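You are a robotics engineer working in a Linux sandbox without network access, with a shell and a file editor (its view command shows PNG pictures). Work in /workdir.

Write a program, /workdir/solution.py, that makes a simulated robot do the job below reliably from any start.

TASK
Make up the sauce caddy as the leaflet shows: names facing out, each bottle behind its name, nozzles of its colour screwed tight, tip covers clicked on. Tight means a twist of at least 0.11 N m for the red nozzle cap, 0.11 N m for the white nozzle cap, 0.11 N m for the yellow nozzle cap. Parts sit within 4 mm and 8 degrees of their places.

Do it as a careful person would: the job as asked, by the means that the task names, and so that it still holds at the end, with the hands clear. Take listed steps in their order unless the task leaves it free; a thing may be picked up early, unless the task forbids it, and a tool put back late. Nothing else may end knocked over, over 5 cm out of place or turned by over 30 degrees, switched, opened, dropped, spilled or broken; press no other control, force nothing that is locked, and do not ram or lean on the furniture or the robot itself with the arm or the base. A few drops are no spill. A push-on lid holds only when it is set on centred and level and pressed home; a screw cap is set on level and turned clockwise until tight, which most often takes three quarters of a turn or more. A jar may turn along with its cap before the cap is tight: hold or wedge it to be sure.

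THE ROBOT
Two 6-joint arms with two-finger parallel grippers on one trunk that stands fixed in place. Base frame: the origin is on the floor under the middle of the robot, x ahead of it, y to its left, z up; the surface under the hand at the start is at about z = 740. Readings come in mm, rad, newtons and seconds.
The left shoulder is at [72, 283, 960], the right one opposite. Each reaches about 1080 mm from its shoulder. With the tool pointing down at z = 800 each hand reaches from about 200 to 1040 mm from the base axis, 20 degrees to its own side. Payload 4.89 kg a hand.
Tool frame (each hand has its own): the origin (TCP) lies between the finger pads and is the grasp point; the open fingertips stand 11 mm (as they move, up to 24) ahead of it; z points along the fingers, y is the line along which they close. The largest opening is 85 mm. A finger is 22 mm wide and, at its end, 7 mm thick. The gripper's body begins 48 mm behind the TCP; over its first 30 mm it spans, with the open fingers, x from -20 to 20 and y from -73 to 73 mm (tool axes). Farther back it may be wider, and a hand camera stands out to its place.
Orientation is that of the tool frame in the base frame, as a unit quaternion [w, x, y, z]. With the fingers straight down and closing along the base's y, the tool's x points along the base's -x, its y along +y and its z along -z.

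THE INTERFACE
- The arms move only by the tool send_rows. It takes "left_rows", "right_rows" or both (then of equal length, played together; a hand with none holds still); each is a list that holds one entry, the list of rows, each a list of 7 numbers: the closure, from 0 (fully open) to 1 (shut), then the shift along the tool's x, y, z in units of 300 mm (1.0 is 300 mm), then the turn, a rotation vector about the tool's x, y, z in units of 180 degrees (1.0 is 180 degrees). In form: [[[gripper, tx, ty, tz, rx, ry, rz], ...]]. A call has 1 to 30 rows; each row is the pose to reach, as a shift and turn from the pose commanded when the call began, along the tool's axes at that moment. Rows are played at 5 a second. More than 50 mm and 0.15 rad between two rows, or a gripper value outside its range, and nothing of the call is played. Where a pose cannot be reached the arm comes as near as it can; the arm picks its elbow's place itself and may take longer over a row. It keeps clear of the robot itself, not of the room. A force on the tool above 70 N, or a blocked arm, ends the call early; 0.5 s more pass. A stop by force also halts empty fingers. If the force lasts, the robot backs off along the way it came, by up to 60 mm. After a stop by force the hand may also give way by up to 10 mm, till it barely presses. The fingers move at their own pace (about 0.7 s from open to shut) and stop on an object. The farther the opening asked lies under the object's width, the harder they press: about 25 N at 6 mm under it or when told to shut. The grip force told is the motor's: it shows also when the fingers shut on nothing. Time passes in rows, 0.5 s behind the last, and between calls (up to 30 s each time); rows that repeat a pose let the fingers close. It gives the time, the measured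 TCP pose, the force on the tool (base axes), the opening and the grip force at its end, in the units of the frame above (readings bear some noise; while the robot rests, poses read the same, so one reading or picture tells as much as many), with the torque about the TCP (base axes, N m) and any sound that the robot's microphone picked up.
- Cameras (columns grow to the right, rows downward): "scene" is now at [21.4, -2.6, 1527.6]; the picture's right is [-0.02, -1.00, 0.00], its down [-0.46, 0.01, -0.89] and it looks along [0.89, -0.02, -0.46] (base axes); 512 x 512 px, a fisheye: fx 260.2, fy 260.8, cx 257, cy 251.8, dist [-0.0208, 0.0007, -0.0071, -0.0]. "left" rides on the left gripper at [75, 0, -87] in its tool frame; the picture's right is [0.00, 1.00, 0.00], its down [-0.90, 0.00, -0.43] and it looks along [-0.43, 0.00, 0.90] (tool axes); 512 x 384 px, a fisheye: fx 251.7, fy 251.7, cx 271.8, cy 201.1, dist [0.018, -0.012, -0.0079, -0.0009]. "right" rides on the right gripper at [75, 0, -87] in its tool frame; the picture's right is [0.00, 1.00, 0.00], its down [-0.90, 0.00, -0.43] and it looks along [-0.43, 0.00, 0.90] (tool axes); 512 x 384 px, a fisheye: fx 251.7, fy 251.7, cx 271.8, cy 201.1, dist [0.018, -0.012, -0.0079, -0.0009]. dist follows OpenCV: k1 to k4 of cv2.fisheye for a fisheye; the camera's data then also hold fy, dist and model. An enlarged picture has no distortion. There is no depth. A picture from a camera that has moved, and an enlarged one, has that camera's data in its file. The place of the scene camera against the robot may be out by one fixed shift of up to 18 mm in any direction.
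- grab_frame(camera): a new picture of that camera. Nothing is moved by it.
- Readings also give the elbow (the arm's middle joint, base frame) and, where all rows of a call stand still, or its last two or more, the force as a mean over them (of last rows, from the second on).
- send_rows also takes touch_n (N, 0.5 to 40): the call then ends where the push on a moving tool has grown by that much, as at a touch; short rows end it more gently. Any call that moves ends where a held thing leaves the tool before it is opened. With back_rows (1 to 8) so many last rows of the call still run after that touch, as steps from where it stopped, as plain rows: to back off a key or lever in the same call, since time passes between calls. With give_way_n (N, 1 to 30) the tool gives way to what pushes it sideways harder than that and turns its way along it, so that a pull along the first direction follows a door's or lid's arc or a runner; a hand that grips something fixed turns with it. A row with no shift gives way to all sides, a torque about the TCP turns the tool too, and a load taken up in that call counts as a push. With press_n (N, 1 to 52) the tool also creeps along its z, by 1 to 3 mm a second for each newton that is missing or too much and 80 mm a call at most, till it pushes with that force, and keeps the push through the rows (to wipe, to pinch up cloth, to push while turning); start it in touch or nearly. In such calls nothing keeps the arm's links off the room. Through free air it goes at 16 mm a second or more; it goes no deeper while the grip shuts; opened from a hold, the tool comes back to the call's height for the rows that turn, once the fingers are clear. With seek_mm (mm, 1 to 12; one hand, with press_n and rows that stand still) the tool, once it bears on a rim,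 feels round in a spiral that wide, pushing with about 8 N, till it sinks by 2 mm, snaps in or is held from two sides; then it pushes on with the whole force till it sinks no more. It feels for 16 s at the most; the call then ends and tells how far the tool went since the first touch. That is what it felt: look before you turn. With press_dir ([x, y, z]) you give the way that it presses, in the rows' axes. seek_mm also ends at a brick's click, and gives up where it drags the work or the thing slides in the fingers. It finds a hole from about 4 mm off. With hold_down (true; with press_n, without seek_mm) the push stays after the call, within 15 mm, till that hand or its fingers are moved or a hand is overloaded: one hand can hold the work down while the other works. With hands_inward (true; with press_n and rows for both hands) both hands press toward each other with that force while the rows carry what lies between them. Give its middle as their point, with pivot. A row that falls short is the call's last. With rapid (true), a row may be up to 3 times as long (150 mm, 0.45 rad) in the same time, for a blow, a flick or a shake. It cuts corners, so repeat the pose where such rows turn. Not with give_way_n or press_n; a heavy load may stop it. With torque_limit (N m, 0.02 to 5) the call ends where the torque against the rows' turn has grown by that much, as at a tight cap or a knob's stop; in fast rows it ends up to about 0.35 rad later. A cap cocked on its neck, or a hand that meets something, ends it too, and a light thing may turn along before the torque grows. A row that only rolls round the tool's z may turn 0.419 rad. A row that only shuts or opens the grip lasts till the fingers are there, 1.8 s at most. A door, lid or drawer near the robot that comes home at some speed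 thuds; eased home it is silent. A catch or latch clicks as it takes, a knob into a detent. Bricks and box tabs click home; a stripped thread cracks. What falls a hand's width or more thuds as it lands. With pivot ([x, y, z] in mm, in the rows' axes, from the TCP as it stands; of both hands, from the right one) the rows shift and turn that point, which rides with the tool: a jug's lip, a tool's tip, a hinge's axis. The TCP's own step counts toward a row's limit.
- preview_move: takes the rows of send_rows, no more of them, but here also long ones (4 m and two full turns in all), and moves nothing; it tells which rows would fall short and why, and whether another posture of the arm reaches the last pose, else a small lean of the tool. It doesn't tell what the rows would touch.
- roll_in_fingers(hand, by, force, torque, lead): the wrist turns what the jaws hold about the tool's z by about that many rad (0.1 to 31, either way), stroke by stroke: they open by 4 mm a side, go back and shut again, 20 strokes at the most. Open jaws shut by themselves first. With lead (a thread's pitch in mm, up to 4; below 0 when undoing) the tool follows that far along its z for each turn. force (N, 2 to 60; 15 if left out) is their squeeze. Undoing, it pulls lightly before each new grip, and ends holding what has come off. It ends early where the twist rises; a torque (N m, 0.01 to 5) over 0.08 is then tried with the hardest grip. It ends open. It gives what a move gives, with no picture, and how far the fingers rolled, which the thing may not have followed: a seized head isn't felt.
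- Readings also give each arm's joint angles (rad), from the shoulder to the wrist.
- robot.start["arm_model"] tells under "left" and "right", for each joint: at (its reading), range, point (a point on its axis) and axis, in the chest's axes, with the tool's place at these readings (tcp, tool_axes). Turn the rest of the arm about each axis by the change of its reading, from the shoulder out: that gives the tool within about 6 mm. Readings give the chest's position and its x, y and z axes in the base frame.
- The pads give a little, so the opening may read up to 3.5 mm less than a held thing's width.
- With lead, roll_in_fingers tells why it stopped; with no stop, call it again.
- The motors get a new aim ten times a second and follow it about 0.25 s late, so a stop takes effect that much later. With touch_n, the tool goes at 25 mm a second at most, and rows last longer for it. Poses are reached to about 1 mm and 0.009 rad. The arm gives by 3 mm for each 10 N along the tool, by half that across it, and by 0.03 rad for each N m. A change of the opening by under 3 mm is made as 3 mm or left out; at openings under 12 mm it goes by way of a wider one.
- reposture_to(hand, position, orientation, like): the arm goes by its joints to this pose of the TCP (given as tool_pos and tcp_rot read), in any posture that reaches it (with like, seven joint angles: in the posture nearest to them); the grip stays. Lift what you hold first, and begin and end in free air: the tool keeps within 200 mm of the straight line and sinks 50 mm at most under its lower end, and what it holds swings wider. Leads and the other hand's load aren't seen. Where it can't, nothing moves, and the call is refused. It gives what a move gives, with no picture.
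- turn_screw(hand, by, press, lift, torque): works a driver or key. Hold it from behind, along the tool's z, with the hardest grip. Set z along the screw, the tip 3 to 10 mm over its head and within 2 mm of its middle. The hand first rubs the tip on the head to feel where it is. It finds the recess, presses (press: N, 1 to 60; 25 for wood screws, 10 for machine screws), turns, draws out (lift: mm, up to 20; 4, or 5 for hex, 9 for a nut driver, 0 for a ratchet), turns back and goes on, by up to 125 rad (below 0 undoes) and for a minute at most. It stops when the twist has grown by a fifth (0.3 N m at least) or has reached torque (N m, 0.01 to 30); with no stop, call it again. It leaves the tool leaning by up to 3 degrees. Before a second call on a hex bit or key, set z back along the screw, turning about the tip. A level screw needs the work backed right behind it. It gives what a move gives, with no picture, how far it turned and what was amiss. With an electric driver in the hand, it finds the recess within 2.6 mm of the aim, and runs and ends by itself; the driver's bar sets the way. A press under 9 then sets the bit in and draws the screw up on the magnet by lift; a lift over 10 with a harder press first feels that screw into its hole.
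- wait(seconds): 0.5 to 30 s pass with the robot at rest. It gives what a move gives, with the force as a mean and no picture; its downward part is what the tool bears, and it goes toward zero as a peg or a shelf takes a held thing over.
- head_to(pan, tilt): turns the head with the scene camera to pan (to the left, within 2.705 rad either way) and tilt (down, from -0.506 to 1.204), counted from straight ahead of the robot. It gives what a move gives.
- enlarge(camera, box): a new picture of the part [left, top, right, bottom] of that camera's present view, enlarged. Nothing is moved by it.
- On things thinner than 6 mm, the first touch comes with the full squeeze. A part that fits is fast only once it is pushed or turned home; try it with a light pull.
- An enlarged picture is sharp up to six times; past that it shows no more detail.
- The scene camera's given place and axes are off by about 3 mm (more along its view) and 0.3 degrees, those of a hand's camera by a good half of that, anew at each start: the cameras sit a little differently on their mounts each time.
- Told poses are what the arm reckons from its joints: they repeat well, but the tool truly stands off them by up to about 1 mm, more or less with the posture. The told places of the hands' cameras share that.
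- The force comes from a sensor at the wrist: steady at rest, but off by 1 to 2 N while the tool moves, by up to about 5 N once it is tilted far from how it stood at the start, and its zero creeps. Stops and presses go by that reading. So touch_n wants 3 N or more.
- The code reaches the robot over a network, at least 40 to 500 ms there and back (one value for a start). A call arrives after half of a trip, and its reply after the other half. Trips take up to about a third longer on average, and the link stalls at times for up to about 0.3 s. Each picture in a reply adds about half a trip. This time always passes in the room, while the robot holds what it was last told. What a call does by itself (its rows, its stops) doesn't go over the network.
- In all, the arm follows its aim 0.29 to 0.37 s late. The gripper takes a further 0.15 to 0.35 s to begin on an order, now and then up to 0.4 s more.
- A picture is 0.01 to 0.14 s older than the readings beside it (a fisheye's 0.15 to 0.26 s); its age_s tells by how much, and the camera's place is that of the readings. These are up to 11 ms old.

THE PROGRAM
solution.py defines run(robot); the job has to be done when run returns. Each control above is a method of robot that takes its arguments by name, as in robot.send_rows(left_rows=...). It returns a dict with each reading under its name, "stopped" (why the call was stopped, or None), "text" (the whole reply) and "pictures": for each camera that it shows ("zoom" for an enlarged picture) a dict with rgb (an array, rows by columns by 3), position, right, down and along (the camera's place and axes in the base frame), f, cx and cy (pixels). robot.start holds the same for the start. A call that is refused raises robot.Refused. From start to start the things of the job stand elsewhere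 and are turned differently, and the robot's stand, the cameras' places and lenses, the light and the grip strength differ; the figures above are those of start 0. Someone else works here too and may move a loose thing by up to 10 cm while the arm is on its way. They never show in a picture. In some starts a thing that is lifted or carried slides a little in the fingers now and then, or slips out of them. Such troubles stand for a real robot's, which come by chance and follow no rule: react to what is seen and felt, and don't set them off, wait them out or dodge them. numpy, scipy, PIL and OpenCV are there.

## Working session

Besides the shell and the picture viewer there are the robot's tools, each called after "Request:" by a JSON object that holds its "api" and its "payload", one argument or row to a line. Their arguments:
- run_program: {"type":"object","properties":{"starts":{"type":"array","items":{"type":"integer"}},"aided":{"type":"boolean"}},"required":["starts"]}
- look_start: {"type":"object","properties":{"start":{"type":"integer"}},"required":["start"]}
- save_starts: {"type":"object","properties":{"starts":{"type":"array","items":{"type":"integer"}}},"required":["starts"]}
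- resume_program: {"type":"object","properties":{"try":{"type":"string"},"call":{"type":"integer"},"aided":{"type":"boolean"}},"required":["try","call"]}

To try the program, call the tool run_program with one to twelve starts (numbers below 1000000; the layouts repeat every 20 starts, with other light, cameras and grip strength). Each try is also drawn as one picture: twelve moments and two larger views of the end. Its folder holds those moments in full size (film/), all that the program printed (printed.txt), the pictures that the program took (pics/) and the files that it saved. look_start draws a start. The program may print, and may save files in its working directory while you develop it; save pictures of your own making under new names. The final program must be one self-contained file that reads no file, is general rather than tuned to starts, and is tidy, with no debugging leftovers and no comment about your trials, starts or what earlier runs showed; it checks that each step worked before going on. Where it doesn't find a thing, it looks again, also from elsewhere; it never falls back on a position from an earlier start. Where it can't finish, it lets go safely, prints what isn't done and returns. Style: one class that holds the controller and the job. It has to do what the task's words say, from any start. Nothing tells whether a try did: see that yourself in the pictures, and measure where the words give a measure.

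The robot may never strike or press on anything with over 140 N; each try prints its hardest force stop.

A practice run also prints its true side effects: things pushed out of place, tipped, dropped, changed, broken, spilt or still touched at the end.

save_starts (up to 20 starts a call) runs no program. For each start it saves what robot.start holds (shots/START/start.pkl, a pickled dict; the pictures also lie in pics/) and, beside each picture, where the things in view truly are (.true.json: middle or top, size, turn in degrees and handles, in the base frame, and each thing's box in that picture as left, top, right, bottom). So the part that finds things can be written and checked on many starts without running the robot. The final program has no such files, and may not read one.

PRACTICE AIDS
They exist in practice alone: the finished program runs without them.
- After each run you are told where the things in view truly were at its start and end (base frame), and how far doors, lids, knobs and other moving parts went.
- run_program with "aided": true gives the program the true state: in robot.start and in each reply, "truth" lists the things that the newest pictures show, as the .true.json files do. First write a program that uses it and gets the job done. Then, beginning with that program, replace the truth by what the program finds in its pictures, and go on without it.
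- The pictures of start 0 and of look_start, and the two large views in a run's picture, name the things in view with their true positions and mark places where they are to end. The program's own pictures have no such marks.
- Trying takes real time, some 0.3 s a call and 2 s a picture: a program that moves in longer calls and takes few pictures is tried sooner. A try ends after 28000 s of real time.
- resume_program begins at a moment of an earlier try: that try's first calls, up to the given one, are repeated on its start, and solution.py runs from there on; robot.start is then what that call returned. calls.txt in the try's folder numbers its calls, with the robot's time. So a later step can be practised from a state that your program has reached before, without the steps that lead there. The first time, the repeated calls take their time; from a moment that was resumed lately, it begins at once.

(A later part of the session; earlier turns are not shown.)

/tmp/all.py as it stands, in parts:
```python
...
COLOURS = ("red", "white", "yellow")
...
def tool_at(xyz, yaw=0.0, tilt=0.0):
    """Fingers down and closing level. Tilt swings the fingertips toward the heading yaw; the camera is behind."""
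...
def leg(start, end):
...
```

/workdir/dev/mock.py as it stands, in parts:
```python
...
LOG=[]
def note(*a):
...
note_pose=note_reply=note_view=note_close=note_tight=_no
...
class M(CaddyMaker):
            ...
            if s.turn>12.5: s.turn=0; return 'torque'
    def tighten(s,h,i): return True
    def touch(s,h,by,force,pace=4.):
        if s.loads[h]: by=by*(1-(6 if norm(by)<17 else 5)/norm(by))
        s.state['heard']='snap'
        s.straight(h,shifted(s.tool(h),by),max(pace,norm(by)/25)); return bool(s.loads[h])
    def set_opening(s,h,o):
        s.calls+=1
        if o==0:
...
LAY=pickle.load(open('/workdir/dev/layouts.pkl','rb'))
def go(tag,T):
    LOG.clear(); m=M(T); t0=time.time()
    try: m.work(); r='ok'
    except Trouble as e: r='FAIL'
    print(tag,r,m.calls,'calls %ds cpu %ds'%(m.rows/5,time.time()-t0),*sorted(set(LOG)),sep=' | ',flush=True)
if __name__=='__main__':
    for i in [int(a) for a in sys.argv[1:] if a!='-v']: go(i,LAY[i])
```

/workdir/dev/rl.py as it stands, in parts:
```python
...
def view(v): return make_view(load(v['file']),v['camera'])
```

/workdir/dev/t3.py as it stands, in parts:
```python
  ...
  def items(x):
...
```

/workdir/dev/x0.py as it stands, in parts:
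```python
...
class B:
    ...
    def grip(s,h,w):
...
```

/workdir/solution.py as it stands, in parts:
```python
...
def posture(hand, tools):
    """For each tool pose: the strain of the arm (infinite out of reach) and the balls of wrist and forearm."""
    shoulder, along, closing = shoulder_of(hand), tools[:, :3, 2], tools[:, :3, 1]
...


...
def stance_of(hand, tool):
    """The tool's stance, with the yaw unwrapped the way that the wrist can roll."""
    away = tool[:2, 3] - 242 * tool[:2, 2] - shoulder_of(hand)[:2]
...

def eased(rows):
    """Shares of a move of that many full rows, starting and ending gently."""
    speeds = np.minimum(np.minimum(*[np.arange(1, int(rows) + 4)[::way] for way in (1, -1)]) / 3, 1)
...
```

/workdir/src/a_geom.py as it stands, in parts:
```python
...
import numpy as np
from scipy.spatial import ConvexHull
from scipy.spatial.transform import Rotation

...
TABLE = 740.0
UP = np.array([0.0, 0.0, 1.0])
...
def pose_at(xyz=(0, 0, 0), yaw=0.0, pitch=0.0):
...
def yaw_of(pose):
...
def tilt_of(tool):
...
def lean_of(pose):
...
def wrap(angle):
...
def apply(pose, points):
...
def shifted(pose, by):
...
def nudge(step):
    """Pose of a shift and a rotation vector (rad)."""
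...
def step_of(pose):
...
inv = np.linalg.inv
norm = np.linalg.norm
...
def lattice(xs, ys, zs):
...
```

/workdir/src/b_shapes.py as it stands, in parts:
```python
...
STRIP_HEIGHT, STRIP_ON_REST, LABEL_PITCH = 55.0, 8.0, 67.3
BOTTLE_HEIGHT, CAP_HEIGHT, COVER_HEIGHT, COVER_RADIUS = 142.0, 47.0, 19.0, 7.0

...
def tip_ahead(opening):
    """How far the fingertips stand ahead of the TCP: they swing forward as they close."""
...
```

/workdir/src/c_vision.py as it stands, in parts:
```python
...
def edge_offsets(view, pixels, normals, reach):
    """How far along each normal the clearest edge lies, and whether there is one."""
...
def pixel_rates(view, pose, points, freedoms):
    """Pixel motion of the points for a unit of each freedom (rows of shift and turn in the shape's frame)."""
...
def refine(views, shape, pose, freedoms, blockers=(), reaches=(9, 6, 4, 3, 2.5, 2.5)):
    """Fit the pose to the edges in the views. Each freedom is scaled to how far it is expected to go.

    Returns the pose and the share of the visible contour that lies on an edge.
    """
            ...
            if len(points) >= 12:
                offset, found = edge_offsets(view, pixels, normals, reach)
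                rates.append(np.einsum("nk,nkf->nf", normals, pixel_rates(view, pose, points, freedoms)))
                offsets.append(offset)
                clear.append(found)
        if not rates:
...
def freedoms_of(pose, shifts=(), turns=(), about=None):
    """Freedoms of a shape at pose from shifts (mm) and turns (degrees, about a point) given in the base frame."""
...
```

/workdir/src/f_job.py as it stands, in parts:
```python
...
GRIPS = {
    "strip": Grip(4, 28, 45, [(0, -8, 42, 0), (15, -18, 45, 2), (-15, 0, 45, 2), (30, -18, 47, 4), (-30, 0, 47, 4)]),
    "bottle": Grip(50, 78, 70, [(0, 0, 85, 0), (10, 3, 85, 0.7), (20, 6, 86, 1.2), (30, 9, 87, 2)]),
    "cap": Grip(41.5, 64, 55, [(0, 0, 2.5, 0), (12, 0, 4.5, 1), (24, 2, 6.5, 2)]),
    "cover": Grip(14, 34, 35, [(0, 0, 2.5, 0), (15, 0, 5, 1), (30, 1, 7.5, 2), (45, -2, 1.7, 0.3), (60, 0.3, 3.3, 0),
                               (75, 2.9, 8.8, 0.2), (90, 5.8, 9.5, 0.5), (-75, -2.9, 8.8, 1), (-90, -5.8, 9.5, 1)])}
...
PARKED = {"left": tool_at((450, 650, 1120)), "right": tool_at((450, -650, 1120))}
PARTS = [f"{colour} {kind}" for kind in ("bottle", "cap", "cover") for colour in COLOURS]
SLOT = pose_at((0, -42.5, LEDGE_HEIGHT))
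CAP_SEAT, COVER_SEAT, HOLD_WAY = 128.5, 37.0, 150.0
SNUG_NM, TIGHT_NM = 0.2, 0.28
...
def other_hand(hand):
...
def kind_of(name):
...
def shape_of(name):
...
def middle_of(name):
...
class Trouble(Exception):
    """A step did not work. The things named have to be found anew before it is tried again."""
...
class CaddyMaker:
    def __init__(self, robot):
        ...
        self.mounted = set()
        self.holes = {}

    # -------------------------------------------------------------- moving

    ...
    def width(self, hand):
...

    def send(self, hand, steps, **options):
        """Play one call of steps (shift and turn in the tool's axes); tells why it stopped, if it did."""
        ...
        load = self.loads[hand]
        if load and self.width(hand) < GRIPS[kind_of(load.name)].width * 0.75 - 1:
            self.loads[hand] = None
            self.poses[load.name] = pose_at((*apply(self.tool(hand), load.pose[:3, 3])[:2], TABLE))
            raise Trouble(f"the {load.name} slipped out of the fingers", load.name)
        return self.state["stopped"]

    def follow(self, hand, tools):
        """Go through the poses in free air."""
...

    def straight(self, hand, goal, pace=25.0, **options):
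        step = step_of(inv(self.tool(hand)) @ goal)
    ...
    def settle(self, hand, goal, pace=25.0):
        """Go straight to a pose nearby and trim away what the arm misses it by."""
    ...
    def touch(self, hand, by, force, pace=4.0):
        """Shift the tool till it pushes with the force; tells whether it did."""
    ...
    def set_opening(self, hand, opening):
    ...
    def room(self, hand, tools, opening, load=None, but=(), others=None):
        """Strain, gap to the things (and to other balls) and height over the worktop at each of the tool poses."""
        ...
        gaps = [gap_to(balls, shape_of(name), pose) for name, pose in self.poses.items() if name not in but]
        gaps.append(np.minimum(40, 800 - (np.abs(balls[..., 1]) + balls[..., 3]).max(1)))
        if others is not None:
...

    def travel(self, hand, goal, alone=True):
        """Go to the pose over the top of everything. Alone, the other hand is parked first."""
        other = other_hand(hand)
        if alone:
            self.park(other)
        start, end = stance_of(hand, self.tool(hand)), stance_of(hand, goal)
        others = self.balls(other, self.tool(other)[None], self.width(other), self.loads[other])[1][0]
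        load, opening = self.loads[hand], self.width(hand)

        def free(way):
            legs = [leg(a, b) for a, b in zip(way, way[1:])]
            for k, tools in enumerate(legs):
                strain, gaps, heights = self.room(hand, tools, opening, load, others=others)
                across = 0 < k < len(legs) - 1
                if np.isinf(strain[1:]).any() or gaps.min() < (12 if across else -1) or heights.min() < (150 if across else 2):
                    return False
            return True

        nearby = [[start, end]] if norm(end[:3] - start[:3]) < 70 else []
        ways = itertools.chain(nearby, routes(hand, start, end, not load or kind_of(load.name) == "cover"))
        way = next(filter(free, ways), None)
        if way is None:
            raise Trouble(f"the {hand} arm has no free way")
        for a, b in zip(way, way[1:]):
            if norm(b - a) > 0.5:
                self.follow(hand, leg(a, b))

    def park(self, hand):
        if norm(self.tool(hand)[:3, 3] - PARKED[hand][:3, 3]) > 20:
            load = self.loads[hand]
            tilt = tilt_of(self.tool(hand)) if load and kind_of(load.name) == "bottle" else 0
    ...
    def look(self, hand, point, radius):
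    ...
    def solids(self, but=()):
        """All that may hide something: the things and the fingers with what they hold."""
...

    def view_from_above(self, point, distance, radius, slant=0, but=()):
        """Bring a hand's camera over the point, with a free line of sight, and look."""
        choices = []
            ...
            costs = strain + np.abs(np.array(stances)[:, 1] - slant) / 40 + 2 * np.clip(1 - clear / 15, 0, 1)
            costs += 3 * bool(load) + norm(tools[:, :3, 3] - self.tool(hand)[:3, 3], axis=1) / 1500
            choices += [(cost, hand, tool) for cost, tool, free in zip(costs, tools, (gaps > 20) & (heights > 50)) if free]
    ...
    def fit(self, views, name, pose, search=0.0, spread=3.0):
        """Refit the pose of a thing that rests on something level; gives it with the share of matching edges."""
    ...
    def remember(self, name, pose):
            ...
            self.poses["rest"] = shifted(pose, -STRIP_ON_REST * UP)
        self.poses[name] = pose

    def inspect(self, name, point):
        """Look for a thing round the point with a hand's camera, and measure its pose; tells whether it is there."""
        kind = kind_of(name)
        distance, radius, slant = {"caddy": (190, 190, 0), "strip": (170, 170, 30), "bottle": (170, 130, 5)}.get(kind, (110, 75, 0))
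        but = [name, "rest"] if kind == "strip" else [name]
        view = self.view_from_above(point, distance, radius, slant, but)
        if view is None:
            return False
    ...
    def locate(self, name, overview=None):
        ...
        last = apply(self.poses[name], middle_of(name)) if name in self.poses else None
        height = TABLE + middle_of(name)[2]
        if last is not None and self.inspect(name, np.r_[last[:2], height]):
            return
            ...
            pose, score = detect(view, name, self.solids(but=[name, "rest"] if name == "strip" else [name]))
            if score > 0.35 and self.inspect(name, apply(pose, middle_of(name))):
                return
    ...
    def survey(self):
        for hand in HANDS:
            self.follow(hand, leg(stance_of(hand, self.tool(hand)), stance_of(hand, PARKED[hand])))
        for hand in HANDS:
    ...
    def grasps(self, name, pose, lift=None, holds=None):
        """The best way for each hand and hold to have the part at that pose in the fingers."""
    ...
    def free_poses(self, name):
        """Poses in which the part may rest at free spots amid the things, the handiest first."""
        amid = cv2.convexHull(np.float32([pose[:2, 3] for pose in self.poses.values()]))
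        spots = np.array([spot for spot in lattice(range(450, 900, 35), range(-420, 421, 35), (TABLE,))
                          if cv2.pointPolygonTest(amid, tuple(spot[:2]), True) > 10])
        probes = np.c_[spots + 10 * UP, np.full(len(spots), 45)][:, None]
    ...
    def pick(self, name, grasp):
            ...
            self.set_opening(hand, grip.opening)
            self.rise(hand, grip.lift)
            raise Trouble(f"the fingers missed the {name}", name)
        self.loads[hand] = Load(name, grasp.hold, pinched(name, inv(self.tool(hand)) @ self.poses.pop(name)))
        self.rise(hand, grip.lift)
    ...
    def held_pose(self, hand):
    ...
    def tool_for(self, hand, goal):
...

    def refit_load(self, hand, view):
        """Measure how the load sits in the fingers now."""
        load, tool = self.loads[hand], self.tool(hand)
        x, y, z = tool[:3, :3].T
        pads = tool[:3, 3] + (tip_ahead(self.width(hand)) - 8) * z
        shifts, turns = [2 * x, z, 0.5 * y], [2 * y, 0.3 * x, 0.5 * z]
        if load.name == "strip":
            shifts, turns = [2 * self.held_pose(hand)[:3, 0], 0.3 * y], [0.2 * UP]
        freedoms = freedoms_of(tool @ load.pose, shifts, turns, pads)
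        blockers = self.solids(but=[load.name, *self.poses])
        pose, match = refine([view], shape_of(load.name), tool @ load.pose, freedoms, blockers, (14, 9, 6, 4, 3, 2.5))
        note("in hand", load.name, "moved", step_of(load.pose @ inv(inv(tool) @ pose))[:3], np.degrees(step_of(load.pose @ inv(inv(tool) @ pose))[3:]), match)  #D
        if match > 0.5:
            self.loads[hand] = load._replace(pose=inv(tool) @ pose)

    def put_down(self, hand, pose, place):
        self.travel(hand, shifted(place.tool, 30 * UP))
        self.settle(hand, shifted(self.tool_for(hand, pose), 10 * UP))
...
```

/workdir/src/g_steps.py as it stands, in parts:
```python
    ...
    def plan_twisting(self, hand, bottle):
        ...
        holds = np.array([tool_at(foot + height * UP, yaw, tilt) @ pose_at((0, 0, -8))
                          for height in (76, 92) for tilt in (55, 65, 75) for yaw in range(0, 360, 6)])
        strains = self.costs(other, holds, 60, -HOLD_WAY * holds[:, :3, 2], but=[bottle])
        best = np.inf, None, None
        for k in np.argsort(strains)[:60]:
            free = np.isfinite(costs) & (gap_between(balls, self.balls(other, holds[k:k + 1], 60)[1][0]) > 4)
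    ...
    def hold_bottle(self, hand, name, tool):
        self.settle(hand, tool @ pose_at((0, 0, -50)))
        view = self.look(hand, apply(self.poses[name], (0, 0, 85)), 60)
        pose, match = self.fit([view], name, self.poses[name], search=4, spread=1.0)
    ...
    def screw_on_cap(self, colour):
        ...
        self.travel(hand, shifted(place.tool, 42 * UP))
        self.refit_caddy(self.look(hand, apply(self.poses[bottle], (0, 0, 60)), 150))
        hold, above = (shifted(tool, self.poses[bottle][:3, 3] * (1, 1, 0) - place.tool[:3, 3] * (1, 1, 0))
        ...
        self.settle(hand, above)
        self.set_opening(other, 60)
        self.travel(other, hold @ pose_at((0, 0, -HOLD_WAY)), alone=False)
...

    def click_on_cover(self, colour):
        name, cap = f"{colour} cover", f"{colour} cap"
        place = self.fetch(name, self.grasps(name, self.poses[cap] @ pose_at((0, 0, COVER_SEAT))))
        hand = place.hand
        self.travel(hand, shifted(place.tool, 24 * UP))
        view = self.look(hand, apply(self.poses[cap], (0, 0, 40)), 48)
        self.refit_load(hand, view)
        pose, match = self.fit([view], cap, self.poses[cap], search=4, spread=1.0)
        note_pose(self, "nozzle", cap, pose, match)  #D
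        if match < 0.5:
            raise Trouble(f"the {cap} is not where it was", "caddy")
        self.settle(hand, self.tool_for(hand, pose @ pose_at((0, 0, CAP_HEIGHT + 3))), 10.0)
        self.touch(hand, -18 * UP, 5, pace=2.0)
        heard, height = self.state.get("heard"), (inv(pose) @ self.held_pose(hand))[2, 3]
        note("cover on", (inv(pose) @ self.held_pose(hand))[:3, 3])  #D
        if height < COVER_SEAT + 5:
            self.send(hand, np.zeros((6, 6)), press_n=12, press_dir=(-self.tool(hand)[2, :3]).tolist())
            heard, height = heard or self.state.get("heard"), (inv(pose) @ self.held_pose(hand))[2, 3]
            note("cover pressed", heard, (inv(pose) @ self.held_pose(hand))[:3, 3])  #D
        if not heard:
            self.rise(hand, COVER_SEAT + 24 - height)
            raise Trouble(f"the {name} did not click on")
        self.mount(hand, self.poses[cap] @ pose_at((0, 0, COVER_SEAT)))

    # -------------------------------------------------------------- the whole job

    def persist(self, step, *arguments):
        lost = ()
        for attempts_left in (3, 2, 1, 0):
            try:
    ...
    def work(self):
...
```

```bash
cd /workdir && grep -h "inspect caddy" runs/013*/printed.txt | cut -c1-120; cat > src/e_reach.py <<'E'

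# ------------------------------------------------------------------ reach and clearance
# Hands and loads are sets of balls (rows of x, y, z, radius). A stance is x, y, z, yaw, tilt of a tool.

FAR = 40.0


def shoulder_of(hand):
    return np.array([60.0, 420.0 if hand == "left" else -420.0, 960.0])


def posture(hand, tools):
    """For each tool pose: the strain of the arm (infinite out of reach) and the balls of wrist and forearm."""
    shoulder, along, closing = shoulder_of(hand), tools[:, :3, 2], tools[:, :3, 1]
    side = np.sign(shoulder[1])
    wrist = tools[:, :3, 3] - 242 * along
    away = wrist - shoulder
    swing = np.arctan2(away[:, 1], away[:, 0]) + side * np.arcsin(134 / np.maximum(norm(away[:, :2], axis=1), 135))
    outward = np.c_[np.cos(swing), np.sin(swing), 0 * swing]
    lateral = np.cross(UP, outward)
    link = np.cross(along, lateral)
    link /= norm(link, axis=1, keepdims=True) + 1e-9
    roll = np.degrees(np.arctan2((closing * link).sum(1), (closing * np.cross(link, along)).sum(1)))
    fold = np.degrees(np.arcsin(np.clip(side * (along * lateral).sum(1), -1, 1)))
    knuckle = wrist - 100 * link
    fore = knuckle + 134 * side * lateral
    span = norm(fore - shoulder, axis=1)
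    used = np.abs(np.c_[roll / 167, (span - 525) / 280, (fold + 7) / 62])
    strain = np.where(used.max(1) < 1, 0.3 * used[:, 0] + (used ** 8).sum(1), np.inf)
    rise = np.arcsin((fore - shoulder)[:, 2] / span) + np.arccos(np.clip((span ** 2 + 26800) / (850 * span), -1, 1))
    elbow = shoulder + 425 * (outward * np.cos(rise)[:, None] + UP * np.sin(rise)[:, None])
    centres = np.stack([wrist, knuckle] + [fore + share * (elbow - fore) for share in (0, 0.2, 0.4, 0.6)], 1)
    return strain, np.dstack([centres, np.broadcast_to([60, 80, 72, 60, 60, 60], centres.shape[:2])])


def hand_balls(opening):
    inner, tip, wide = opening / 2, tip_ahead(opening), 42 + opening / 8
    balls = [(0, 0, -95, 42), (0, 0, -130, 42), (0, 0, -165, 44), (0, 0, -200, 48), (75, 0, -103, 31), (-42, 0, -98, 29),
             (-42, 0, -125, 29), (0, 0, -66, 22)]
    for s in (-1, 1):
        balls += [(x, s * (inner + 3.5), tip - z, 3.5) for x in (-7.5, 7.5) for z in (3.5, 11)]
        balls += [(x, s * (inner + 7), tip - z, 7) for x in (-4.5, 4.5) for z in (20, 30)]
        balls += [(x, s * (inner + 14), tip - 45, 13) for x in (-6, 6)]
        balls += [(0, s * (inner / 2 + wide / 2), tip - 64, 20), (0, s * wide, -70, 21)]
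    return np.array(balls)


def load_balls(shape, pose):
    corners = np.vstack(shape["solids"])
    points = lattice(*[np.linspace(low, high, int((high - low) / 28) + 2) for low, high in zip(corners.min(0), corners.max(0))])
    return np.c_[apply(pose, points), np.zeros(len(points))]


def carried(tools, balls):
    centres = balls[:, :3] @ tools[:, :3, :3].transpose(0, 2, 1) + tools[:, None, :3, 3]
    return np.dstack([centres, np.broadcast_to(balls[:, 3], centres.shape[:2])])


def least_gap(balls, low, high, distance):
    """For each set of balls the gap, up to FAR, to something in the box from low to high."""
    flat = balls.reshape(-1, 4)
    near = np.flatnonzero(flat[:, 2] - flat[:, 3] < high[2] + FAR)
    for k in (0, 1):
        near = near[np.abs(flat[near, k] - (low[k] + high[k]) / 2) - flat[near, 3] < (high[k] - low[k]) / 2 + FAR]
    gaps = np.full(len(balls), FAR)
    np.minimum.at(gaps, near // balls.shape[1], distance(flat[near, :3]) - flat[near, 3])
    return gaps


def gap_to(balls, shape, pose):
    if "planes" not in shape:
        shape["planes"] = [np.unique(ConvexHull(solid).equations.round(3), axis=0) for solid in shape["solids"]]

    def distance(points):
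        local, distances = apply(inv(pose), points), []
        for solid, planes in zip(shape["solids"], shape["planes"]):
            boxed = norm(np.maximum(0, np.maximum(solid.min(0) - local, local - solid.max(0))), axis=1)
            flat = (local @ planes[:, :3].T + planes[:, 3]).max(1)
            distances.append(np.where(flat > 0, np.maximum(flat, boxed), flat))
        return np.min(distances, 0)

    corners = apply(pose, np.vstack(shape["solids"]))
    return least_gap(balls, corners.min(0), corners.max(0), distance)


def gap_between(balls, others):
    centres, radii = others[:, :3], others[:, 3:]
    return least_gap(balls, (centres - radii).min(0), (centres + radii).max(0),
                     lambda points: (cdist(centres, points) - radii).min(0))


def stance_of(hand, tool):
    """The tool's stance, with the yaw unwrapped the way that the wrist can roll."""
    away = tool[:2, 3] - 242 * tool[:2, 2] - shoulder_of(hand)[:2]
    facing = np.degrees(np.arctan2(away[1], away[0]) + np.sign(shoulder_of(hand)[1]) * 134 / norm(away))
    return np.r_[tool[:3, 3], facing + wrap(yaw_of(tool) - facing), tilt_of(tool)]


def tools_of(stances):
    stances = np.reshape(stances, (-1, 5))
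    tools = np.tile(np.eye(4), (len(stances), 1, 1))
    tools[:, :3, :3] = Rotation.from_euler("ZY", stances[:, 3:] * (1, -1) + (0, 180), degrees=True).as_matrix()
    tools[:, :3, 3] = stances[:, :3]
    return tools


def eased(rows):
    """Shares of a move of that many full rows, starting and ending gently."""
    speeds = np.minimum(np.minimum(*[np.arange(1, int(rows) + 4)[::way] for way in (1, -1)]) / 3, 1)
    return np.cumsum(speeds) / speeds.sum() if rows > 0.4 else np.ones(1)


def effort_of(changes, pace):
    """How many rows the changes of stance take."""
    return np.maximum(norm(changes[..., :3], axis=-1) / pace, norm(changes[..., 3:], axis=-1) / 7)


def paced(way, pace):
    """The tool poses along a way through stances, call by call."""
    run = np.r_[0, np.cumsum(effort_of(np.diff(way, axis=0), pace))]
    calls = int(run[-1] / 20) + 1
    for call in range(calls):
        at = (call + eased(run[-1] / calls)) * run[-1] / calls
        yield tools_of(np.transpose([np.interp(at, run, column) for column in np.transpose(way)]))


def stances_round(start, end, turning):
    """A grid of stances round the straight way: along it, aside and in height; and where its ends are in the grid.

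    Turning gives the yaw and tilt as shares of the way, each with its values.
    """
    shares, angles = turning
    level = (end - start)[:2] if norm((end - start)[:2]) > 1 else np.array([1.0, 0.0])
    count = int(max(norm(level) / 30, norm(np.diff(angles, axis=0), axis=1).sum() / 12)) + 2
    beyond = np.array([30, 60, 90]) / norm(level)
    along = np.r_[-beyond[::-1], np.linspace(0, 1, count), 1 + beyond]
    heights = np.unique(np.r_[start[2], end[2], TABLE + np.array([55, 80, 105, 130, 160, 190, 220, 255, 295, 345, 400])])
    grid = np.zeros((len(along), 15, len(heights), 5))
    grid[..., :2] = start[:2] + along[:, None, None, None] * level
    grid[..., :2] += np.arange(-7, 8)[:, None, None] * 30 * np.array([-level[1], level[0]]) / norm(level)
    grid[..., 2] = heights
    grid[..., 3:] = np.transpose([np.interp(along, shares, column) for column in np.transpose(angles)])[:, None, None]
    return grid, (3, 7, np.searchsorted(heights, start[2])), (count + 2, 7, np.searchsorted(heights, end[2]))


def turnings(start, end):
    """Ways to get from one yaw and tilt to the other: evenly, by way of fingers down, late, early."""
    first, last = start[3:], end[3:]
    yield (0, 1), (first, last)
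    yield (0, 0.3, 0.7, 1), (first, first * (1, 0), last * (1, 0), last)
    yield (0, 0.6, 1), (first, first, last)
    yield (0, 0.4, 1), (first, last, last)


def cheapest_way(grid, tolls, first, last):
    """The stances from the first place in the grid to the last for the least toll, corners rounded; or None."""
    index, stances = np.arange(tolls.size).reshape(tolls.shape), grid.reshape(-1, 5)
    padded = np.pad(np.where(np.isfinite(tolls), index, -1), 1, constant_values=-1)
    blocks = np.lib.stride_tricks.sliding_window_view(padded, (3, 3, 3)).reshape(-1, 27)[:, 13:]
    here, there = np.repeat(blocks[:, 0], 13), blocks[:, 1:].ravel()
    here, there = here[(here >= 0) & (there >= 0)], there[(here >= 0) & (there >= 0)]
    weights = (tolls.ravel()[here] + tolls.ravel()[there]) * (effort_of(stances[here] - stances[there], 25) + 1e-3)
    graph = csr_matrix((weights, (here, there)), (tolls.size, tolls.size))
    before = dijkstra(graph, directed=False, indices=index[last], return_predecessors=True)[1]
    path = [index[first]]
    while before[path[-1]] >= 0:
        path.append(before[path[-1]])
    if path[-1] != index[last]:
        return None
    way = stances[path]
    way[1:-1] = (way[:-2] + 2 * way[1:-1] + way[2:]) / 4
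    return way
E
python - <<'E'
def sub(f,a,b,n=1):
    s=open(f).read(); assert s.count(a)>=1,(f,a); open(f,'w').write(s.replace(a,b,n))
def between(f,a,b,new):
    s=open(f).read(); i=s.index(a); j=s.index(b,i); open(f,'w').write(s[:i]+new+s[j:])
sub('src/a_geom.py','from scipy.spatial import ConvexHull\n','from scipy.sparse import csr_matrix\nfrom scipy.sparse.csgraph import dijkstra\nfrom scipy.spatial import ConvexHull\nfrom scipy.spatial.distance import cdist\n')
sub('src/b_shapes.py','19.0, 7.0','19.0, 7.1')
f='src/c_vision.py'
sub(f,'''                offset, found = edge_offsets(view, pixels, normals, reach)
                rates.append(np.einsum("nk,nkf->nf", normals, pixel_rates(view, pose, points, freedoms)))
                offsets.append(offset)
''','''                unit = max(1.0, 0.25 * view["f"] / norm(apply(pose, points.mean(0)) - view["camera"][:3, 3]))
                offset, found = edge_offsets(view, pixels, normals, reach * unit)
                rates.append(np.einsum("nk,nkf->nf", normals, pixel_rates(view, pose, points, freedoms)) / unit)
                offsets.append(offset / unit)
''')
sub(f,'''    Returns the pose and the share of the visible contour that lies on an edge.''','''    Reaches count in pixels, or in quarters of a millimetre where those are larger.
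    Returns the pose and the share of the visible contour that lies on an edge.''')
f='src/f_job.py'
between(f,'    def follow(','    def straight(','''    def follow(self, hand, way):
        """Go through the stances in free air, more gently with a load."""
        for tools in paced(way, 22 if self.loads[hand] else 40):
            back = inv(self.tool(hand))
            if self.send(hand, [step_of(back @ tool) for tool in tools]):
                raise Trouble(f"the {hand} arm was stopped on its way: {self.state['stopped']}")
            if norm(self.tool(hand)[:3, 3] - tools[-1][:3, 3]) > 8:
                raise Trouble(f"the {hand} arm fell short")

''')
between(f,'    def travel(','    def park(','''    def travel(self, hand, goal, alone=True):
        """Go to the pose: an empty hand high over the things, a load no higher than it has to be.

        Alone, the other hand is parked first.
        """
        other = other_hand(hand)
        if alone:
            self.park(other)
        start, end = stance_of(hand, self.tool(hand)), stance_of(hand, goal)
        others = self.balls(other, self.tool(other)[None], self.width(other), self.loads[other])[1][0]
        load, opening = self.loads[hand], self.width(hand)
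        if effort_of(end - start, 40) < 2:
            strain, gaps, _ = self.room(hand, tools_of(np.linspace(start, end, 7)), opening, load, others=others)
            if gaps.min() > min(10, gaps[0], gaps[-1]) - 1:
                return self.follow(hand, [start, end])
        for turning in turnings(start, end):
            grid, first, last = stances_round(start, end, turning)
            strain, gaps, heights = (np.reshape(values, grid.shape[:3])
                                     for values in self.room(hand, tools_of(grid), opening, load, others=others))
            tolls = 1 + strain / 2 + 30 * (np.maximum(0, 1 - gaps / 28) ** 2 + np.maximum(0, 1 - heights / 28) ** 2)
            tolls += heights / 25 if load else 6 * np.maximum(0, 1 - heights / 160)
            gaps = np.minimum(gaps, heights)
            tolls[gaps < min(10, gaps[first], gaps[last]) - 1] = np.inf
            tolls[first] = 1
            way = cheapest_way(grid, tolls, first, last)
            if way is not None:
                return self.follow(hand, way)
        raise Trouble(f"the {hand} arm has no free way")

''')
sub(f,'self.follow(hand, leg(stance_of(hand, self.tool(hand)), stance_of(hand, PARKED[hand])))','self.follow(hand, [stance_of(hand, self.tool(hand)), stance_of(hand, PARKED[hand])])')
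sub(f,'np.minimum(40, 800','np.minimum(FAR, 800')
sub(f,'''        self.rise(hand, grip.lift)

    def release''','''        self.rise(hand, 42 if name == "strip" else 26)

    def release''')
# views from a side
sub(f,'''slant=0, but=()):
        """Bring a hand's camera over the point, with a free line of sight, and look."""''','''slant=0, but=(), sides=()):
        """Bring a hand's camera over the point, with a free line of sight and if possible to one of the sides, and look."""''')
sub(f,'''            costs += 3 * bool(load)''','''            if len(sides):
                costs += np.maximum(0, 3 - ((eyes[:, 0] - point) @ np.transpose(sides)).max(1) / 45)
            costs += 3 * bool(load)''')
sub(f,'''    def inspect(self, name, point):
        """Look for a thing round the point with a hand's camera, and measure its pose; tells whether it is there."""
        kind = kind_of(name)
        distance, radius, slant = {"caddy": (190, 190, 0),''','''    def inspect(self, name, guess):
        """Look for a thing round a pose with a hand's camera, and measure it; tells whether it is there."""
        kind, point = kind_of(name), apply(guess, middle_of(name))
        sides = {"caddy": [-guess[:3, 1], guess[:3, 1]], "strip": [-guess[:3, 1]]}.get(kind, ())
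        distance, radius, slant = {"caddy": (190, 190, 20),''')
sub(f,'radius, slant, but)\n','radius, slant, but, sides)\n')
sub(f,'''        height = TABLE + middle_of(name)[2]
        if last is not None and self.inspect(name, np.r_[last[:2], height]):''','''        if last is not None and self.inspect(name, self.poses[name]):''')
sub(f,'self.inspect(name, apply(pose, middle_of(name))):','self.inspect(name, pose):')
sub(f,'''            self.poses[load.name] = pose_at((*apply(self.tool(hand), load.pose[:3, 3])[:2], TABLE))
''','''            held = self.tool(hand) @ load.pose
            self.poses[load.name] = pose_at((*held[:2, 3], TABLE), yaw_of(held))
''')
sub(f,'''        if load and self.width(hand) < GRIPS[kind_of(load.name)].width * 0.75 - 1:''','''        if load and (self.width(hand) < GRIPS[kind_of(load.name)].width * 0.6 - 1 or "left the tool" in str(self.state["stopped"])):''')
between(f,'    def refit_load(','    def put_down(','''    def refit_load(self, hand, view):
        """Measure how the load sits in the fingers now: it may have slid down and swung about the pads."""
        load, tool, pose = self.loads[hand], self.tool(hand), self.held_pose(hand)
        shape, closing = shape_of(load.name), tool[:3, 1]
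        ahead = np.cross(closing, UP)
        shifts, turns = [3 * UP, 0.4 * closing, 0.4 * ahead], [1.5 * closing, 0.2 * ahead]
        if load.name == "strip":
            shifts, turns = [2 * ahead, 0.3 * closing], [0.2 * UP]
        freedoms = freedoms_of(pose, shifts, turns, apply(tool, (0, 0, tip_ahead(self.width(hand)) - 8)))
        blockers = self.solids(but=[load.name, *self.poses])
        fits = [refine([view], shape, pose @ nudge(slid * freedoms[0]), freedoms, blockers) for slid in (0, -1, -2, -3, -4, 1)]
        pose, match = max(fits, key=lambda fit: fit[1] + 0.05 * (fit is fits[0]))
        note("in hand", load.name, "moved", (pose - self.held_pose(hand))[:3, 3], lean_of(pose), np.array([f[1] for f in fits]))  #D
        if match > 0.5:
            self.loads[hand] = load._replace(pose=inv(tool) @ pose)

''')
sub(f,'128.5, 37.0, 150.0','128.5, 37.0, 70.0')
f='src/g_steps.py'
between(f,'        self.refit_caddy(self.look(hand, apply(self.poses[bottle], (0, 0, 60)), 150))','        self.set_opening(other, 60)','')
sub(f,'''        self.settle(hand, tool @ pose_at((0, 0, -50)))
''','')
sub(f,'for height in (76, 92) for tilt in (55, 65, 75)','for height in (76, 86, 96) for tilt in (50, 58, 66, 74)')
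sub(f,'np.argsort(strains)[:60]','np.argsort(strains)[:min(150, np.isfinite(strains).sum())]')
between(f,'    def click_on_cover','    # -------------------------------------------------------------- the whole job','''    def click_on_cover(self, colour):
        """Find the nozzle from two heights, feel for it with the cover's mouth, and press the cover home."""
        name, cap = f"{colour} cover", f"{colour} cap"
        place = self.fetch(name, self.grasps(name, self.poses[cap] @ pose_at((0, 0, COVER_SEAT)), lift=64))
        hand, views = place.hand, []
        for height in (64, 26):
            self.travel(hand, shifted(place.tool, height * UP))
            views.append(self.look(hand, apply(self.poses[cap], (0, 0, 18 + height / 2 + 8)), 30 + 0.7 * height))
        self.refit_load(hand, views[-1])
        pose, match = self.fit(views, cap, self.poses[cap], search=4, spread=1.0)
        note_pose(self, "nozzle", cap, pose, match)  #D
        if match < 0.5:
            raise Trouble(f"the {cap} is not where it was", "caddy")
        ahead = np.cross(self.tool(hand)[:3, 1], UP)
        for aside in (0, 2, -2, 4, -4, 6, -6):
            self.settle(hand, self.tool_for(hand, shifted(pose, (CAP_HEIGHT + 4) * UP + aside * ahead)), 10.0)
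            touched = self.touch(hand, (COVER_SEAT - CAP_HEIGHT - 7) * UP, 4, pace=2.0)
            height = (self.held_pose(hand) - pose)[2, 3]
            note("cover on", (inv(pose) @ self.held_pose(hand))[:3, 3])  #D
            if touched and height < COVER_SEAT + 6 and not self.state.get("heard"):
                self.send(hand, np.zeros((6, 6)), press_n=12, press_dir=(-self.tool(hand)[2, :3]).tolist())
                note("cover pressed", (inv(pose) @ self.held_pose(hand))[:3, 3])  #D
            if self.state.get("heard"):
                return self.mount(hand, pose @ pose_at((0, 0, COVER_SEAT)))
            self.rise(hand, CAP_HEIGHT + 4 - (self.held_pose(hand) - pose)[2, 3])
        self.rise(hand, 12)
        raise Trouble(f"the {name} did not click on")

''')
s=open('dev/mock.py').read()
s=s.replace("""    def tighten(s,h,i): return True""","""    def tighten(s,h,i): return True
    def follow(s,h,way):
        T=np.concatenate(list(paced(way,8))); o=other_hand(h); ob=s.balls(o,s.tool(o)[None],s.width(o),s.loads[o])[1][0]
        st,g,z=s.room(h,T,s.width(h),s.loads[h],others=ob)
        if g.min()<min(8,g[0],g[-1])-2 or z.min()<10: LOG.append('TIGHT %.0f z%.0f %s'%(g.min(),z.min(),s.loads[h] and s.loads[h].name))
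        if V and s.loads[h]: print('   carry',s.loads[h].name,z[::4])
        super().follow(h,way)""")
open('dev/mock.py','w').write(s)
E
cat > dev/mockall.sh <<'E'
#!/bin/bash
cd /workdir; export OMP_NUM_THREADS=1 OPENBLAS_NUM_THREADS=1
python dev/mock.py 0 1 2 3 4 5 6 7 8 9 > /tmp/m0.txt 2>&1 &  python dev/mock.py 10 11 12 13 14 15 16 17 18 19 > /tmp/m1.txt 2>&1; wait; cat /tmp/m0.txt /tmp/m1.txt | uniq
E
chmod +x dev/mockall.sh; time python dev/mock.py 3 -v 2>&1 | cut -c1-200
```

```text
#18 inspect caddy [645.1  13.2 764.5] yaw 103.6 lean 0 0.92 [0.98 0.81] err [0.3 0.3 0.5] dyaw -0.4
#32 inspect caddy [ 720.8 -146.3  764.4] yaw 91.7 lean 0 0.94 [0.98 0.8 ] err [-0.  -0.3  0.4] dyaw -0.3
#23 inspect caddy [718.4 107.  764. ] yaw -84.6 lean 0 0.87 [0.99 0.97] err [ 0.2  0.9 -0. ] dyaw 0.4
#19 inspect caddy [777.7  87.7 764.2] yaw 7.2 lean 0 0.90 [0.98 0.8 ] err [-0.3 -0.5  0.2] dyaw 0.2
    fetch strip 2.606302665420172 ('right', (0, 180), array([ 711.14, -325.  ,  813.76,   91.  ,    0.  ]))
   carry strip [48.99 43.4  40.03 38.74 38.92 40.69 42.71 42.57 39.55 38.74 38.74 39.75 43.37 50.1  59.09 66.72]
    fetch red bottle 0.015383385860467903 ('left', (0, 0), array([606.  , 443.  , 845.96,  21.  ,   0.  ]))
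   carry red bottle [26.   26.   26.   26.   26.   26.   26.   26.   26.   30.34 36.49 51.58 68.34 79.3  81.15]
    fetch white bottle 0.03873459660138215 ('right', (0, 0), array([477.  , 114.  , 845.96,  40.  ,   0.  ]))
   carry white bottle [26.49 31.9  46.52 63.69 74.45 81.56 84.04 83.08 74.15]
    fetch yellow bottle 0.05125562795650033 ('left', (0, 0), array([744.  , 308.  , 845.96,   4.  ,   0.  ]))
   carry yellow bottle [26.   26.   26.   26.   26.   26.   26.   26.   26.   26.   26.   29.56 40.93 56.49 68.39 72.36 72.5 ]
    plans {'right': (np.float64(1.011942824068259), (array([630.86,  75.19, 846.71, -48.  ,  74.  ]), 33)), 'left': (np.float64(4.686723452999788), (array([628.86,  71.  , 847.75, -12.  ,  66.  ]), 11
    fetch red cap 1.6708399537191676 ('right', (0, 0), array([ 439.  , -397.  ,  764.27,  -15.  ,    0.  ]))
   carry red cap [ 25.83  29.17  30.23  30.23  30.23  30.23  30.23  30.23  30.23  30.23  30.23  33.49  46.29  65.4   86.45 107.97 119.2  141.23 161.71 173.37 177.69]
    plans {'right': (np.float64(6.143254663441649), (array([623.72,  -1.58, 827.75,  -6.  ,  66.  ]), 13)), 'left': (np.float64(6.271849776511715), (array([623.72,  -1.58, 827.75,  -6.  ,  66.  ]), 13
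    fetch white cap 6.148227795753092 ('right', (0, 0), array([437.  ,  -7.  , 764.27,  31.  ,   0.  ]))
   carry white cap [ 26.21  33.96  50.67  73.68 100.98 114.4  139.45 160.89 174.28 178.68]
    plans {'right': (np.float64(2.4268861017545573), (array([618.32, -74.98, 846.71,   6.  ,  74.  ]), 33)), 'left': (np.float64(1.0519018669949232), (array([620.82, -79.89, 846.71,  48.  ,  74.  ]), 
    fetch yellow cap 2.4332684300288716 ('right', (0, 0), array([ 783.  , -191.  ,  764.27,    5.  ,    0.  ]))
   carry yellow cap [ 26.1   30.    30.23  30.23  30.23  30.23  34.17  54.31  81.36 106.49 123.27 148.27 166.54 176.52 179.  ]
    fetch red cover 0.14721774627779421 ('right', (4, 0), array([ 524.7 , -381.3 ,  767.75,  -63.  ,  -30.  ]))
   carry red cover [ 25.86  25.54  24.96  24.18  23.49  23.29  23.15  23.4   24.02  24.88  25.51  26.48  27.61  29.51  31.44  37.78  47.15  59.56  81.57  97.92 126.21 154.51 179.31 202.24]
   carry red cover [205.44 177.57]
    fetch white cover 0.16523274336852015 ('right', (4, 0), array([ 575.5 , -198.82,  767.75,  -54.  ,  -30.  ]))
   carry white cover [ 25.81  25.02  24.    24.25  35.28  48.62  71.8   97.47 124.95 141.23 165.8  188.96 199.89 208.09]
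   carry white cover [205.32 177.46]
    fetch yellow cover 0.5634483145529732 ('right', (4, 0), array([ 650.38, -281.92,  767.75,  -96.  ,  -30.  ]))
   carry yellow cover [ 25.82  25.11  24.23  23.4   25.58  32.45  56.93  84.43 111.76 127.38 152.88 180.85 197.34 208.03]
   carry yellow cover [205.43 177.56]
3 | ok | 231 | calls 445s cpu 4s
real	0m4.617s
user	0m8.276s
sys	0m0.236s
```

```bash
cd /workdir && python - <<'E'
s=open('src/g_steps.py').read()
s=s.replace('and not self.state.get("heard"):','and not self.heard("snap"):').replace('if self.state.get("heard"):','if self.heard("snap"):')
open('src/g_steps.py','w').write(s)
s=open('src/f_job.py').read()
s=s.replace('''    def send(self''','''    def heard(self, sound):
        return sound in str(self.state.get("heard"))

    def send(self''')
open('src/f_job.py','w').write(s)
E
dev/mockall.sh; cat dev/cal2.py | head -30
```

```text
0 | ok | 232 | calls 453s cpu 5s | relay red cap
1 | ok | 252 | calls 453s cpu 5s
2 | ok | 214 | calls 419s cpu 4s
3 | ok | 231 | calls 445s cpu 4s
4 | ok | 218 | calls 444s cpu 4s
5 | ok | 229 | calls 443s cpu 5s | relay yellow cap
6 | ok | 227 | calls 419s cpu 4s
7 | ok | 219 | calls 428s cpu 4s
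8 | ok | 244 | calls 445s cpu 4s
9 | ok | 223 | calls 419s cpu 4s
10 | ok | 231 | calls 437s cpu 5s
11 | ok | 230 | calls 434s cpu 5s
12 | ok | 228 | calls 425s cpu 4s
13 | ok | 226 | calls 423s cpu 4s
14 | ok | 222 | calls 449s cpu 4s
15 | ok | 216 | calls 421s cpu 4s
16 | ok | 227 | calls 428s cpu 5s
17 | ok | 262 | calls 463s cpu 5s | relay red cap
Trouble: no hand can take the yellow cap to its place.
18 | FAIL | 147 | calls 266s cpu 3s
19 | ok | 228 | calls 441s cpu 4s | relay white cap
import sys,glob,pickle; sys.path.insert(0,'dev')
from tools import *
from scipy.optimize import least_squares
from scipy.spatial.transform import Rotation as Rot
np.set_printoptions(precision=3,suppress=True,linewidth=170)
src=open('dev/cal.py').read(); exec(src[src.index('def adj'):src.index('th=np.lin')])
M=Rot.from_euler('y',-25.5,degrees=True).as_matrix()@np.array([[0,1,0],[-1,0,0],[0,0,1]]).T
pics=[];W=[]
for i in range(20):
    d=glob.glob(f'runs/00[56]_start{i}')[0]; Z=sorted(glob.glob(d+'/pics/*zoom.png')); L=pickle.load(open(d+'/log.pkl','rb'))
    for z,h in zip(Z[2:],('left','right')):
        p=load(z); p['position']=np.array([75,0,-87.]); p['right'],p['down'],p['along']=M.T; p['f32']=cv2.GaussianBlur(p['rgb'].astype(np.float32),(0,0),.8); pics.append(p); W.append(L[-1][2][h+'_grip_width'])
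def model(g):
    gy,zt,oy,zc,sl,hx=g; P=[];T=[]
    def seg(a,b,n):
        a=np.array(a,float);b=np.array(b,float); P.append(a+(b-a)*np.linspace(0,1,n)[:,None]); T.append(np.tile((b-a)/np.linalg.norm(b-a),(n,1)))
    for s in (-1,1):
        seg([-hx,s*(gy-22*sl),-22],[-hx,s*(gy+4*sl),4],16); seg([-6,s*(gy+11*sl),zt],[6,s*(gy+11*sl),zt],12); seg([hx,s*oy,-1],[hx,s*oy,5],8); seg([9.4,s*44,zc],[9.4,s*48,zc],8)
    return np.vstack(P),np.vstack(T)
g=np.array([42.55,11,49.9,10,0,11]); E=np.zeros((40,7)); sig=np.r_[1.7,1.7,1.7,[np.radians(.17)]*3]
for reach in (14,8,4,3,2):
    P,T=model(g); obs=[search(adj(p,e),P,T,reach) for p,e in zip(pics,E)]
    def r1(i,e,P):
        uv,n,ok=obs[i]; return ((proj(adj(pics[i],np.r_[e,0]),P)-uv)*n).sum(1)[ok]/.3
    def inner(g):
        P,_=model(g); out=[]
        for i in range(40):
            s=least_squares(lambda e:np.r_[r1(i,e*sig,P),e],E[i,:6]/sig,loss='soft_l1',f_scale=2,max_nfev=6); E[i,:6]=s.x*sig
    inner(g)
    if reach<10:
```

```bash
cd /workdir && python dev/mock.py 18 -v 2>&1 | grep -v carry | cut -c1-260 | uniq | tail -8; python - <<'E'
import sys; sys.argv=['x']; sys.path.insert(0,'/workdir/dev')
from mock import *
for n,p in LAY[18].items(): print(n,p[:3,3],round(yaw_of(p)))
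import numpy as np
for k in ('caddy','strip','leaflet'): print(k,np.array([[*L[k][:2,3],yaw_of(L[k])] for L in LAY]).T)
for k in ('bottle','cap','cover'):
    P=np.array([L[c+' '+k][:2,3] for L in LAY for c in COLOURS]); print(k,P.min(0),P.max(0))
E
```

```text
Trouble: no hand can take the yellow cap to its place.
    plans {'right': (np.float64(2.1328916773151363), (array([795.44, -85.77, 846.71,  12.  ,  74.  ]), 33)), 'left': (inf, False)}
    fetch yellow cap inf None
Trouble: no hand can take the yellow cap to its place.
    plans {'right': (np.float64(2.1328916773151363), (array([795.44, -85.77, 846.71,  12.  ,  74.  ]), 33)), 'left': (inf, False)}
    fetch yellow cap inf None
Trouble: no hand can take the yellow cap to its place.
18 | FAIL | 147 | calls 266s cpu 4s
caddy [807.99 -12.35 739.5 ] -94
strip [ 907.  -275.   747.5] -93
red bottle [662. 324. 740.] -1
white bottle [726. 162. 740.] 2
yellow bottle [713. 245. 740.] 115
red cap [ 649.  -247.   739.5] 128
red cover [ 827.49 -371.15  747.  ] -142
white cap [ 768.  -310.   739.5] -45
white cover [ 779.75 -186.07  747.  ] -70
yellow cap [947.   99.  739.5] -27
yellow cover [ 833.89 -204.72  747.  ] -50
rest [ 907. -275.  740.] -93
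leaflet [ 997.83 -291.52  739.5 ] -102
caddy [[ 640.15  716.    626.92  630.99  718.99  811.99  722.98  657.96  777.39  663.29  755.    731.57  619.56  636.92  768.46  633.    481.56  826.97  807.99  636.29]
 [  11.79 -146.17  -73.13   -2.35  -57.74  -91.74  106.44  102.39   92.96   15.42  -55.91 -129.03   42.02  -62.87 -126.78  -69.91   76.98  -69.48  -12.35   -7.17]
 [ 104.     92.    -80.    -94.    -87.    -87.    -85.    -97.      7.   -121.    -89.   -114.    175.   -100.   -163.    -89.      5.    -84.    -94.    -15.  ]]
strip [[ 761.  800.  759.  711.  736.  898.  894.  799.  866.  822.  855.  859.  849.  799.  924.  764.  718.  909.  907.  771.]
 [-265. -347. -326. -317. -371. -371. -154.  -62. -183. -205. -340. -420. -284. -290. -332. -385. -182. -346. -275. -288.]
 [ -90.  -91.  -96.  -89.  -90.  -90. -103.  -85.  -96.  -85.  -95. -109. -105.  -79.  -86.  -86.  -93.  -87.  -93.  -98.]]
leaflet [[ 890.87  887.93  846.87  888.5   985.5   983.82 1029.1   905.55  916.68  905.01  938.87 1021.66  981.29  892.56  989.74  921.56  802.74 1092.46  997.83  872.62]
 [-283.59 -344.74 -413.41 -181.   -261.   -343.91 -203.7  -192.1  -124.9  -201.84 -472.57 -393.32 -283.58 -391.63 -449.73 -409.7  -204.73 -292.86 -291.52 -439.68]
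 [ -95.    -94.    -85.    -90.    -90.    -90.    -78.    -98.    -94.    -94.    -90.    -86.    -94.    -92.    -86.    -94.    -86.    -98.   -102.    -78.  ]]
bottle [477.   7.] [911. 495.]
cap [ 436. -562.] [985. 172.]
cover [ 500.51 -544.82] [864.    42.83]
```

```bash
cd /workdir && python - <<'E' 2>&1 | tail -12
import sys; sys.argv=['x']; sys.path.insert(0,'/workdir/dev')
from mock import *
m=M(LAY[18])
try: m.work()
except Trouble: pass
n='yellow cap'
np.set_printoptions(precision=1)
print([(g.hand,g.hold,round(g.cost,1)) for g in m.grasps(n,m.poses[n])], m.loads)
for tilt,x,z,_ in GRIPS['cap'].holds:
    hold = tool_at((x, 0, z), 0, tilt) @ pose_at((0, 0, -tip_ahead(41.5)))
    T=np.array([m.poses[n]@pose_at(yaw=t)@hold for t in range(-90,30,15)])
    print(tilt,*m.room('left',T,64,but=[n]))
print([p[:2,3] for p in m.free_poses(n)])
E
```

```text
Trouble: no hand can take the yellow cap to its place.
Trouble: no hand can take the yellow cap to its place.
Trouble: no hand can take the yellow cap to its place.
Trouble: no hand can take the yellow cap to its place.
[('left', (1, 0), np.float64(1.5)), ('left', (2, 0), np.float64(2.1))] {'right': None, 'left': None}
0 [inf inf inf inf inf inf inf inf] [25.3 25.3 25.3 25.3 25.3 25.3 25.3 25.3] [6.3 6.3 6.3 6.3 6.3 6.3 6.3 6.3]
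12 [inf inf inf 1.  0.8 0.6 0.5 0.5] [40.  36.3 32.3 29.6 31.6 27.9 19.  10.5] [6.6 6.6 6.6 6.6 6.6 6.6 6.6 6.6]
24 [inf inf 1.  0.5 0.3 0.2 0.1 0.1] [40.  40.  32.9 27.9 27.1 29.6 25.3 10.8] [6.6 6.6 6.6 6.6 6.6 6.6 6.6 6.6]
[array([ 835., -280.])]
```

```bash
cd /workdir && python - <<'E'
def sub(f,a,b,n=1):
    s=open(f).read(); assert s.count(a)>=1,(f,a); open(f,'w').write(s.replace(a,b,n))
f='src/f_job.py'
sub(f,'''        amid = cv2.convexHull(np.float32([pose[:2, 3] for pose in self.poses.values()]))
''','''        amid = cv2.convexHull(np.float32(self.seen_at))
''')
sub(f,'True) > 10])','True) > -15])')
sub(f,'''        self.holes = {}
''','''        self.holes = {}
        self.seen_at = []
''')
sub(f,'''        self.poses[name] = pose

''','''        self.poses[name] = pose
        self.seen_at.append(pose[:2, 3])

''')
s=open('dev/mock.py').read()
s=s.replace("""    for i in [int(a) for a in sys.argv[1:] if a!='-v']: go(i,LAY[i])""","""    for i in [int(a) for a in sys.argv[1:] if a!='-v']: go(i,LAY[i] if i<20 else randlay(i))""")
s=s.replace("def go(tag","""def randlay(i):
    g=np.random.default_rng(i); T={k:v.copy() for k,v in LAY[i%20].items()}
    T['rest']=shifted(T['strip'],-8*UP)
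    def ok(n,P):
        b=load_balls(shape_of(n),P)[None]; c=P[:3,3]
        return 430<c[0]<(850 if n=='caddy' else 985) and abs(c[1])<(160 if n=='caddy' else 560) and all(gap_to(b,shape_of(o),p)[0]>30 for o,p in T.items() if o!=n)
    for n in ['caddy']+PARTS:
        for _ in range(30):
            d=g.uniform(-70,70,2); P=pose_at(T[n][:3,3]+(*d,0),g.uniform(0,360) if n!='caddy' or i%2 else g.uniform(-20,20))@pose_at(-T[n][:3,3])@T[n]
            if ok(n,P): T[n]=P; break
    del T['rest']; return T
def go(tag""")
s=s.replace("    except Trouble as e: r='FAIL'","    except Trouble as e: r='FAIL caddy %s %.0f'%(T['caddy'][:2,3],yaw_of(T['caddy']))")
open('dev/mock.py','w').write(s)
E
export OMP_NUM_THREADS=1 OPENBLAS_NUM_THREADS=1; (python dev/mock.py 18 $(seq 100 139) > /tmp/m0.txt 2>&1 &  python dev/mock.py $(seq 140 179) > /tmp/m1.txt 2>&1; wait); cat /tmp/m0.txt /tmp/m1.txt | uniq | grep -v "cpu [0-9]*s$" | sed 's/| [0-9]* | calls.*cpu [0-9]*s//' | grep -v "ok  *\(| relay [a-z ]*\)*$"
```

```text
Trouble: no hand can take the white cap to its place.
116 | ok  | cost white cap 7 | relay white cap
Trouble: no hand can take the yellow cap to its place.
Trouble: no hand can take the white cap to its place.
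Trouble: no hand can take the white cap to its place.
Trouble: no hand can take the red cap to its place.
Trouble: no hand can take the white cap to its place.
Trouble: no hand can take the white cap to its place.
137 | FAIL caddy [844.52 -74.04] 87  | relay red cap
140 | ok  | cost red cap 8 | relay red cap
Trouble: no hand can take the white cap to its place.
Trouble: no hand can take the white cap to its place.
Trouble: no hand can take the red cap to its place.
Trouble: the left arm has no free way.
Trouble: no hand can take the yellow cap to its place.
157 | FAIL caddy [793.81 -18.8 ] 58  | relay red cap
Trouble: no hand can take the yellow cap to its place.
Trouble: no hand can take the white cover to its place.
162 | FAIL caddy [ 566.96 -110.46] -74  | relay yellow cap
Trouble: no hand can take the white cap to its place.
Trouble: no hand can take the red cap to its place.
Trouble: no hand can take the white cap to its place.
Trouble: no hand can take the white cap to its place.
177 | FAIL caddy [832.41 -24.56] -23  | relay red cap
```

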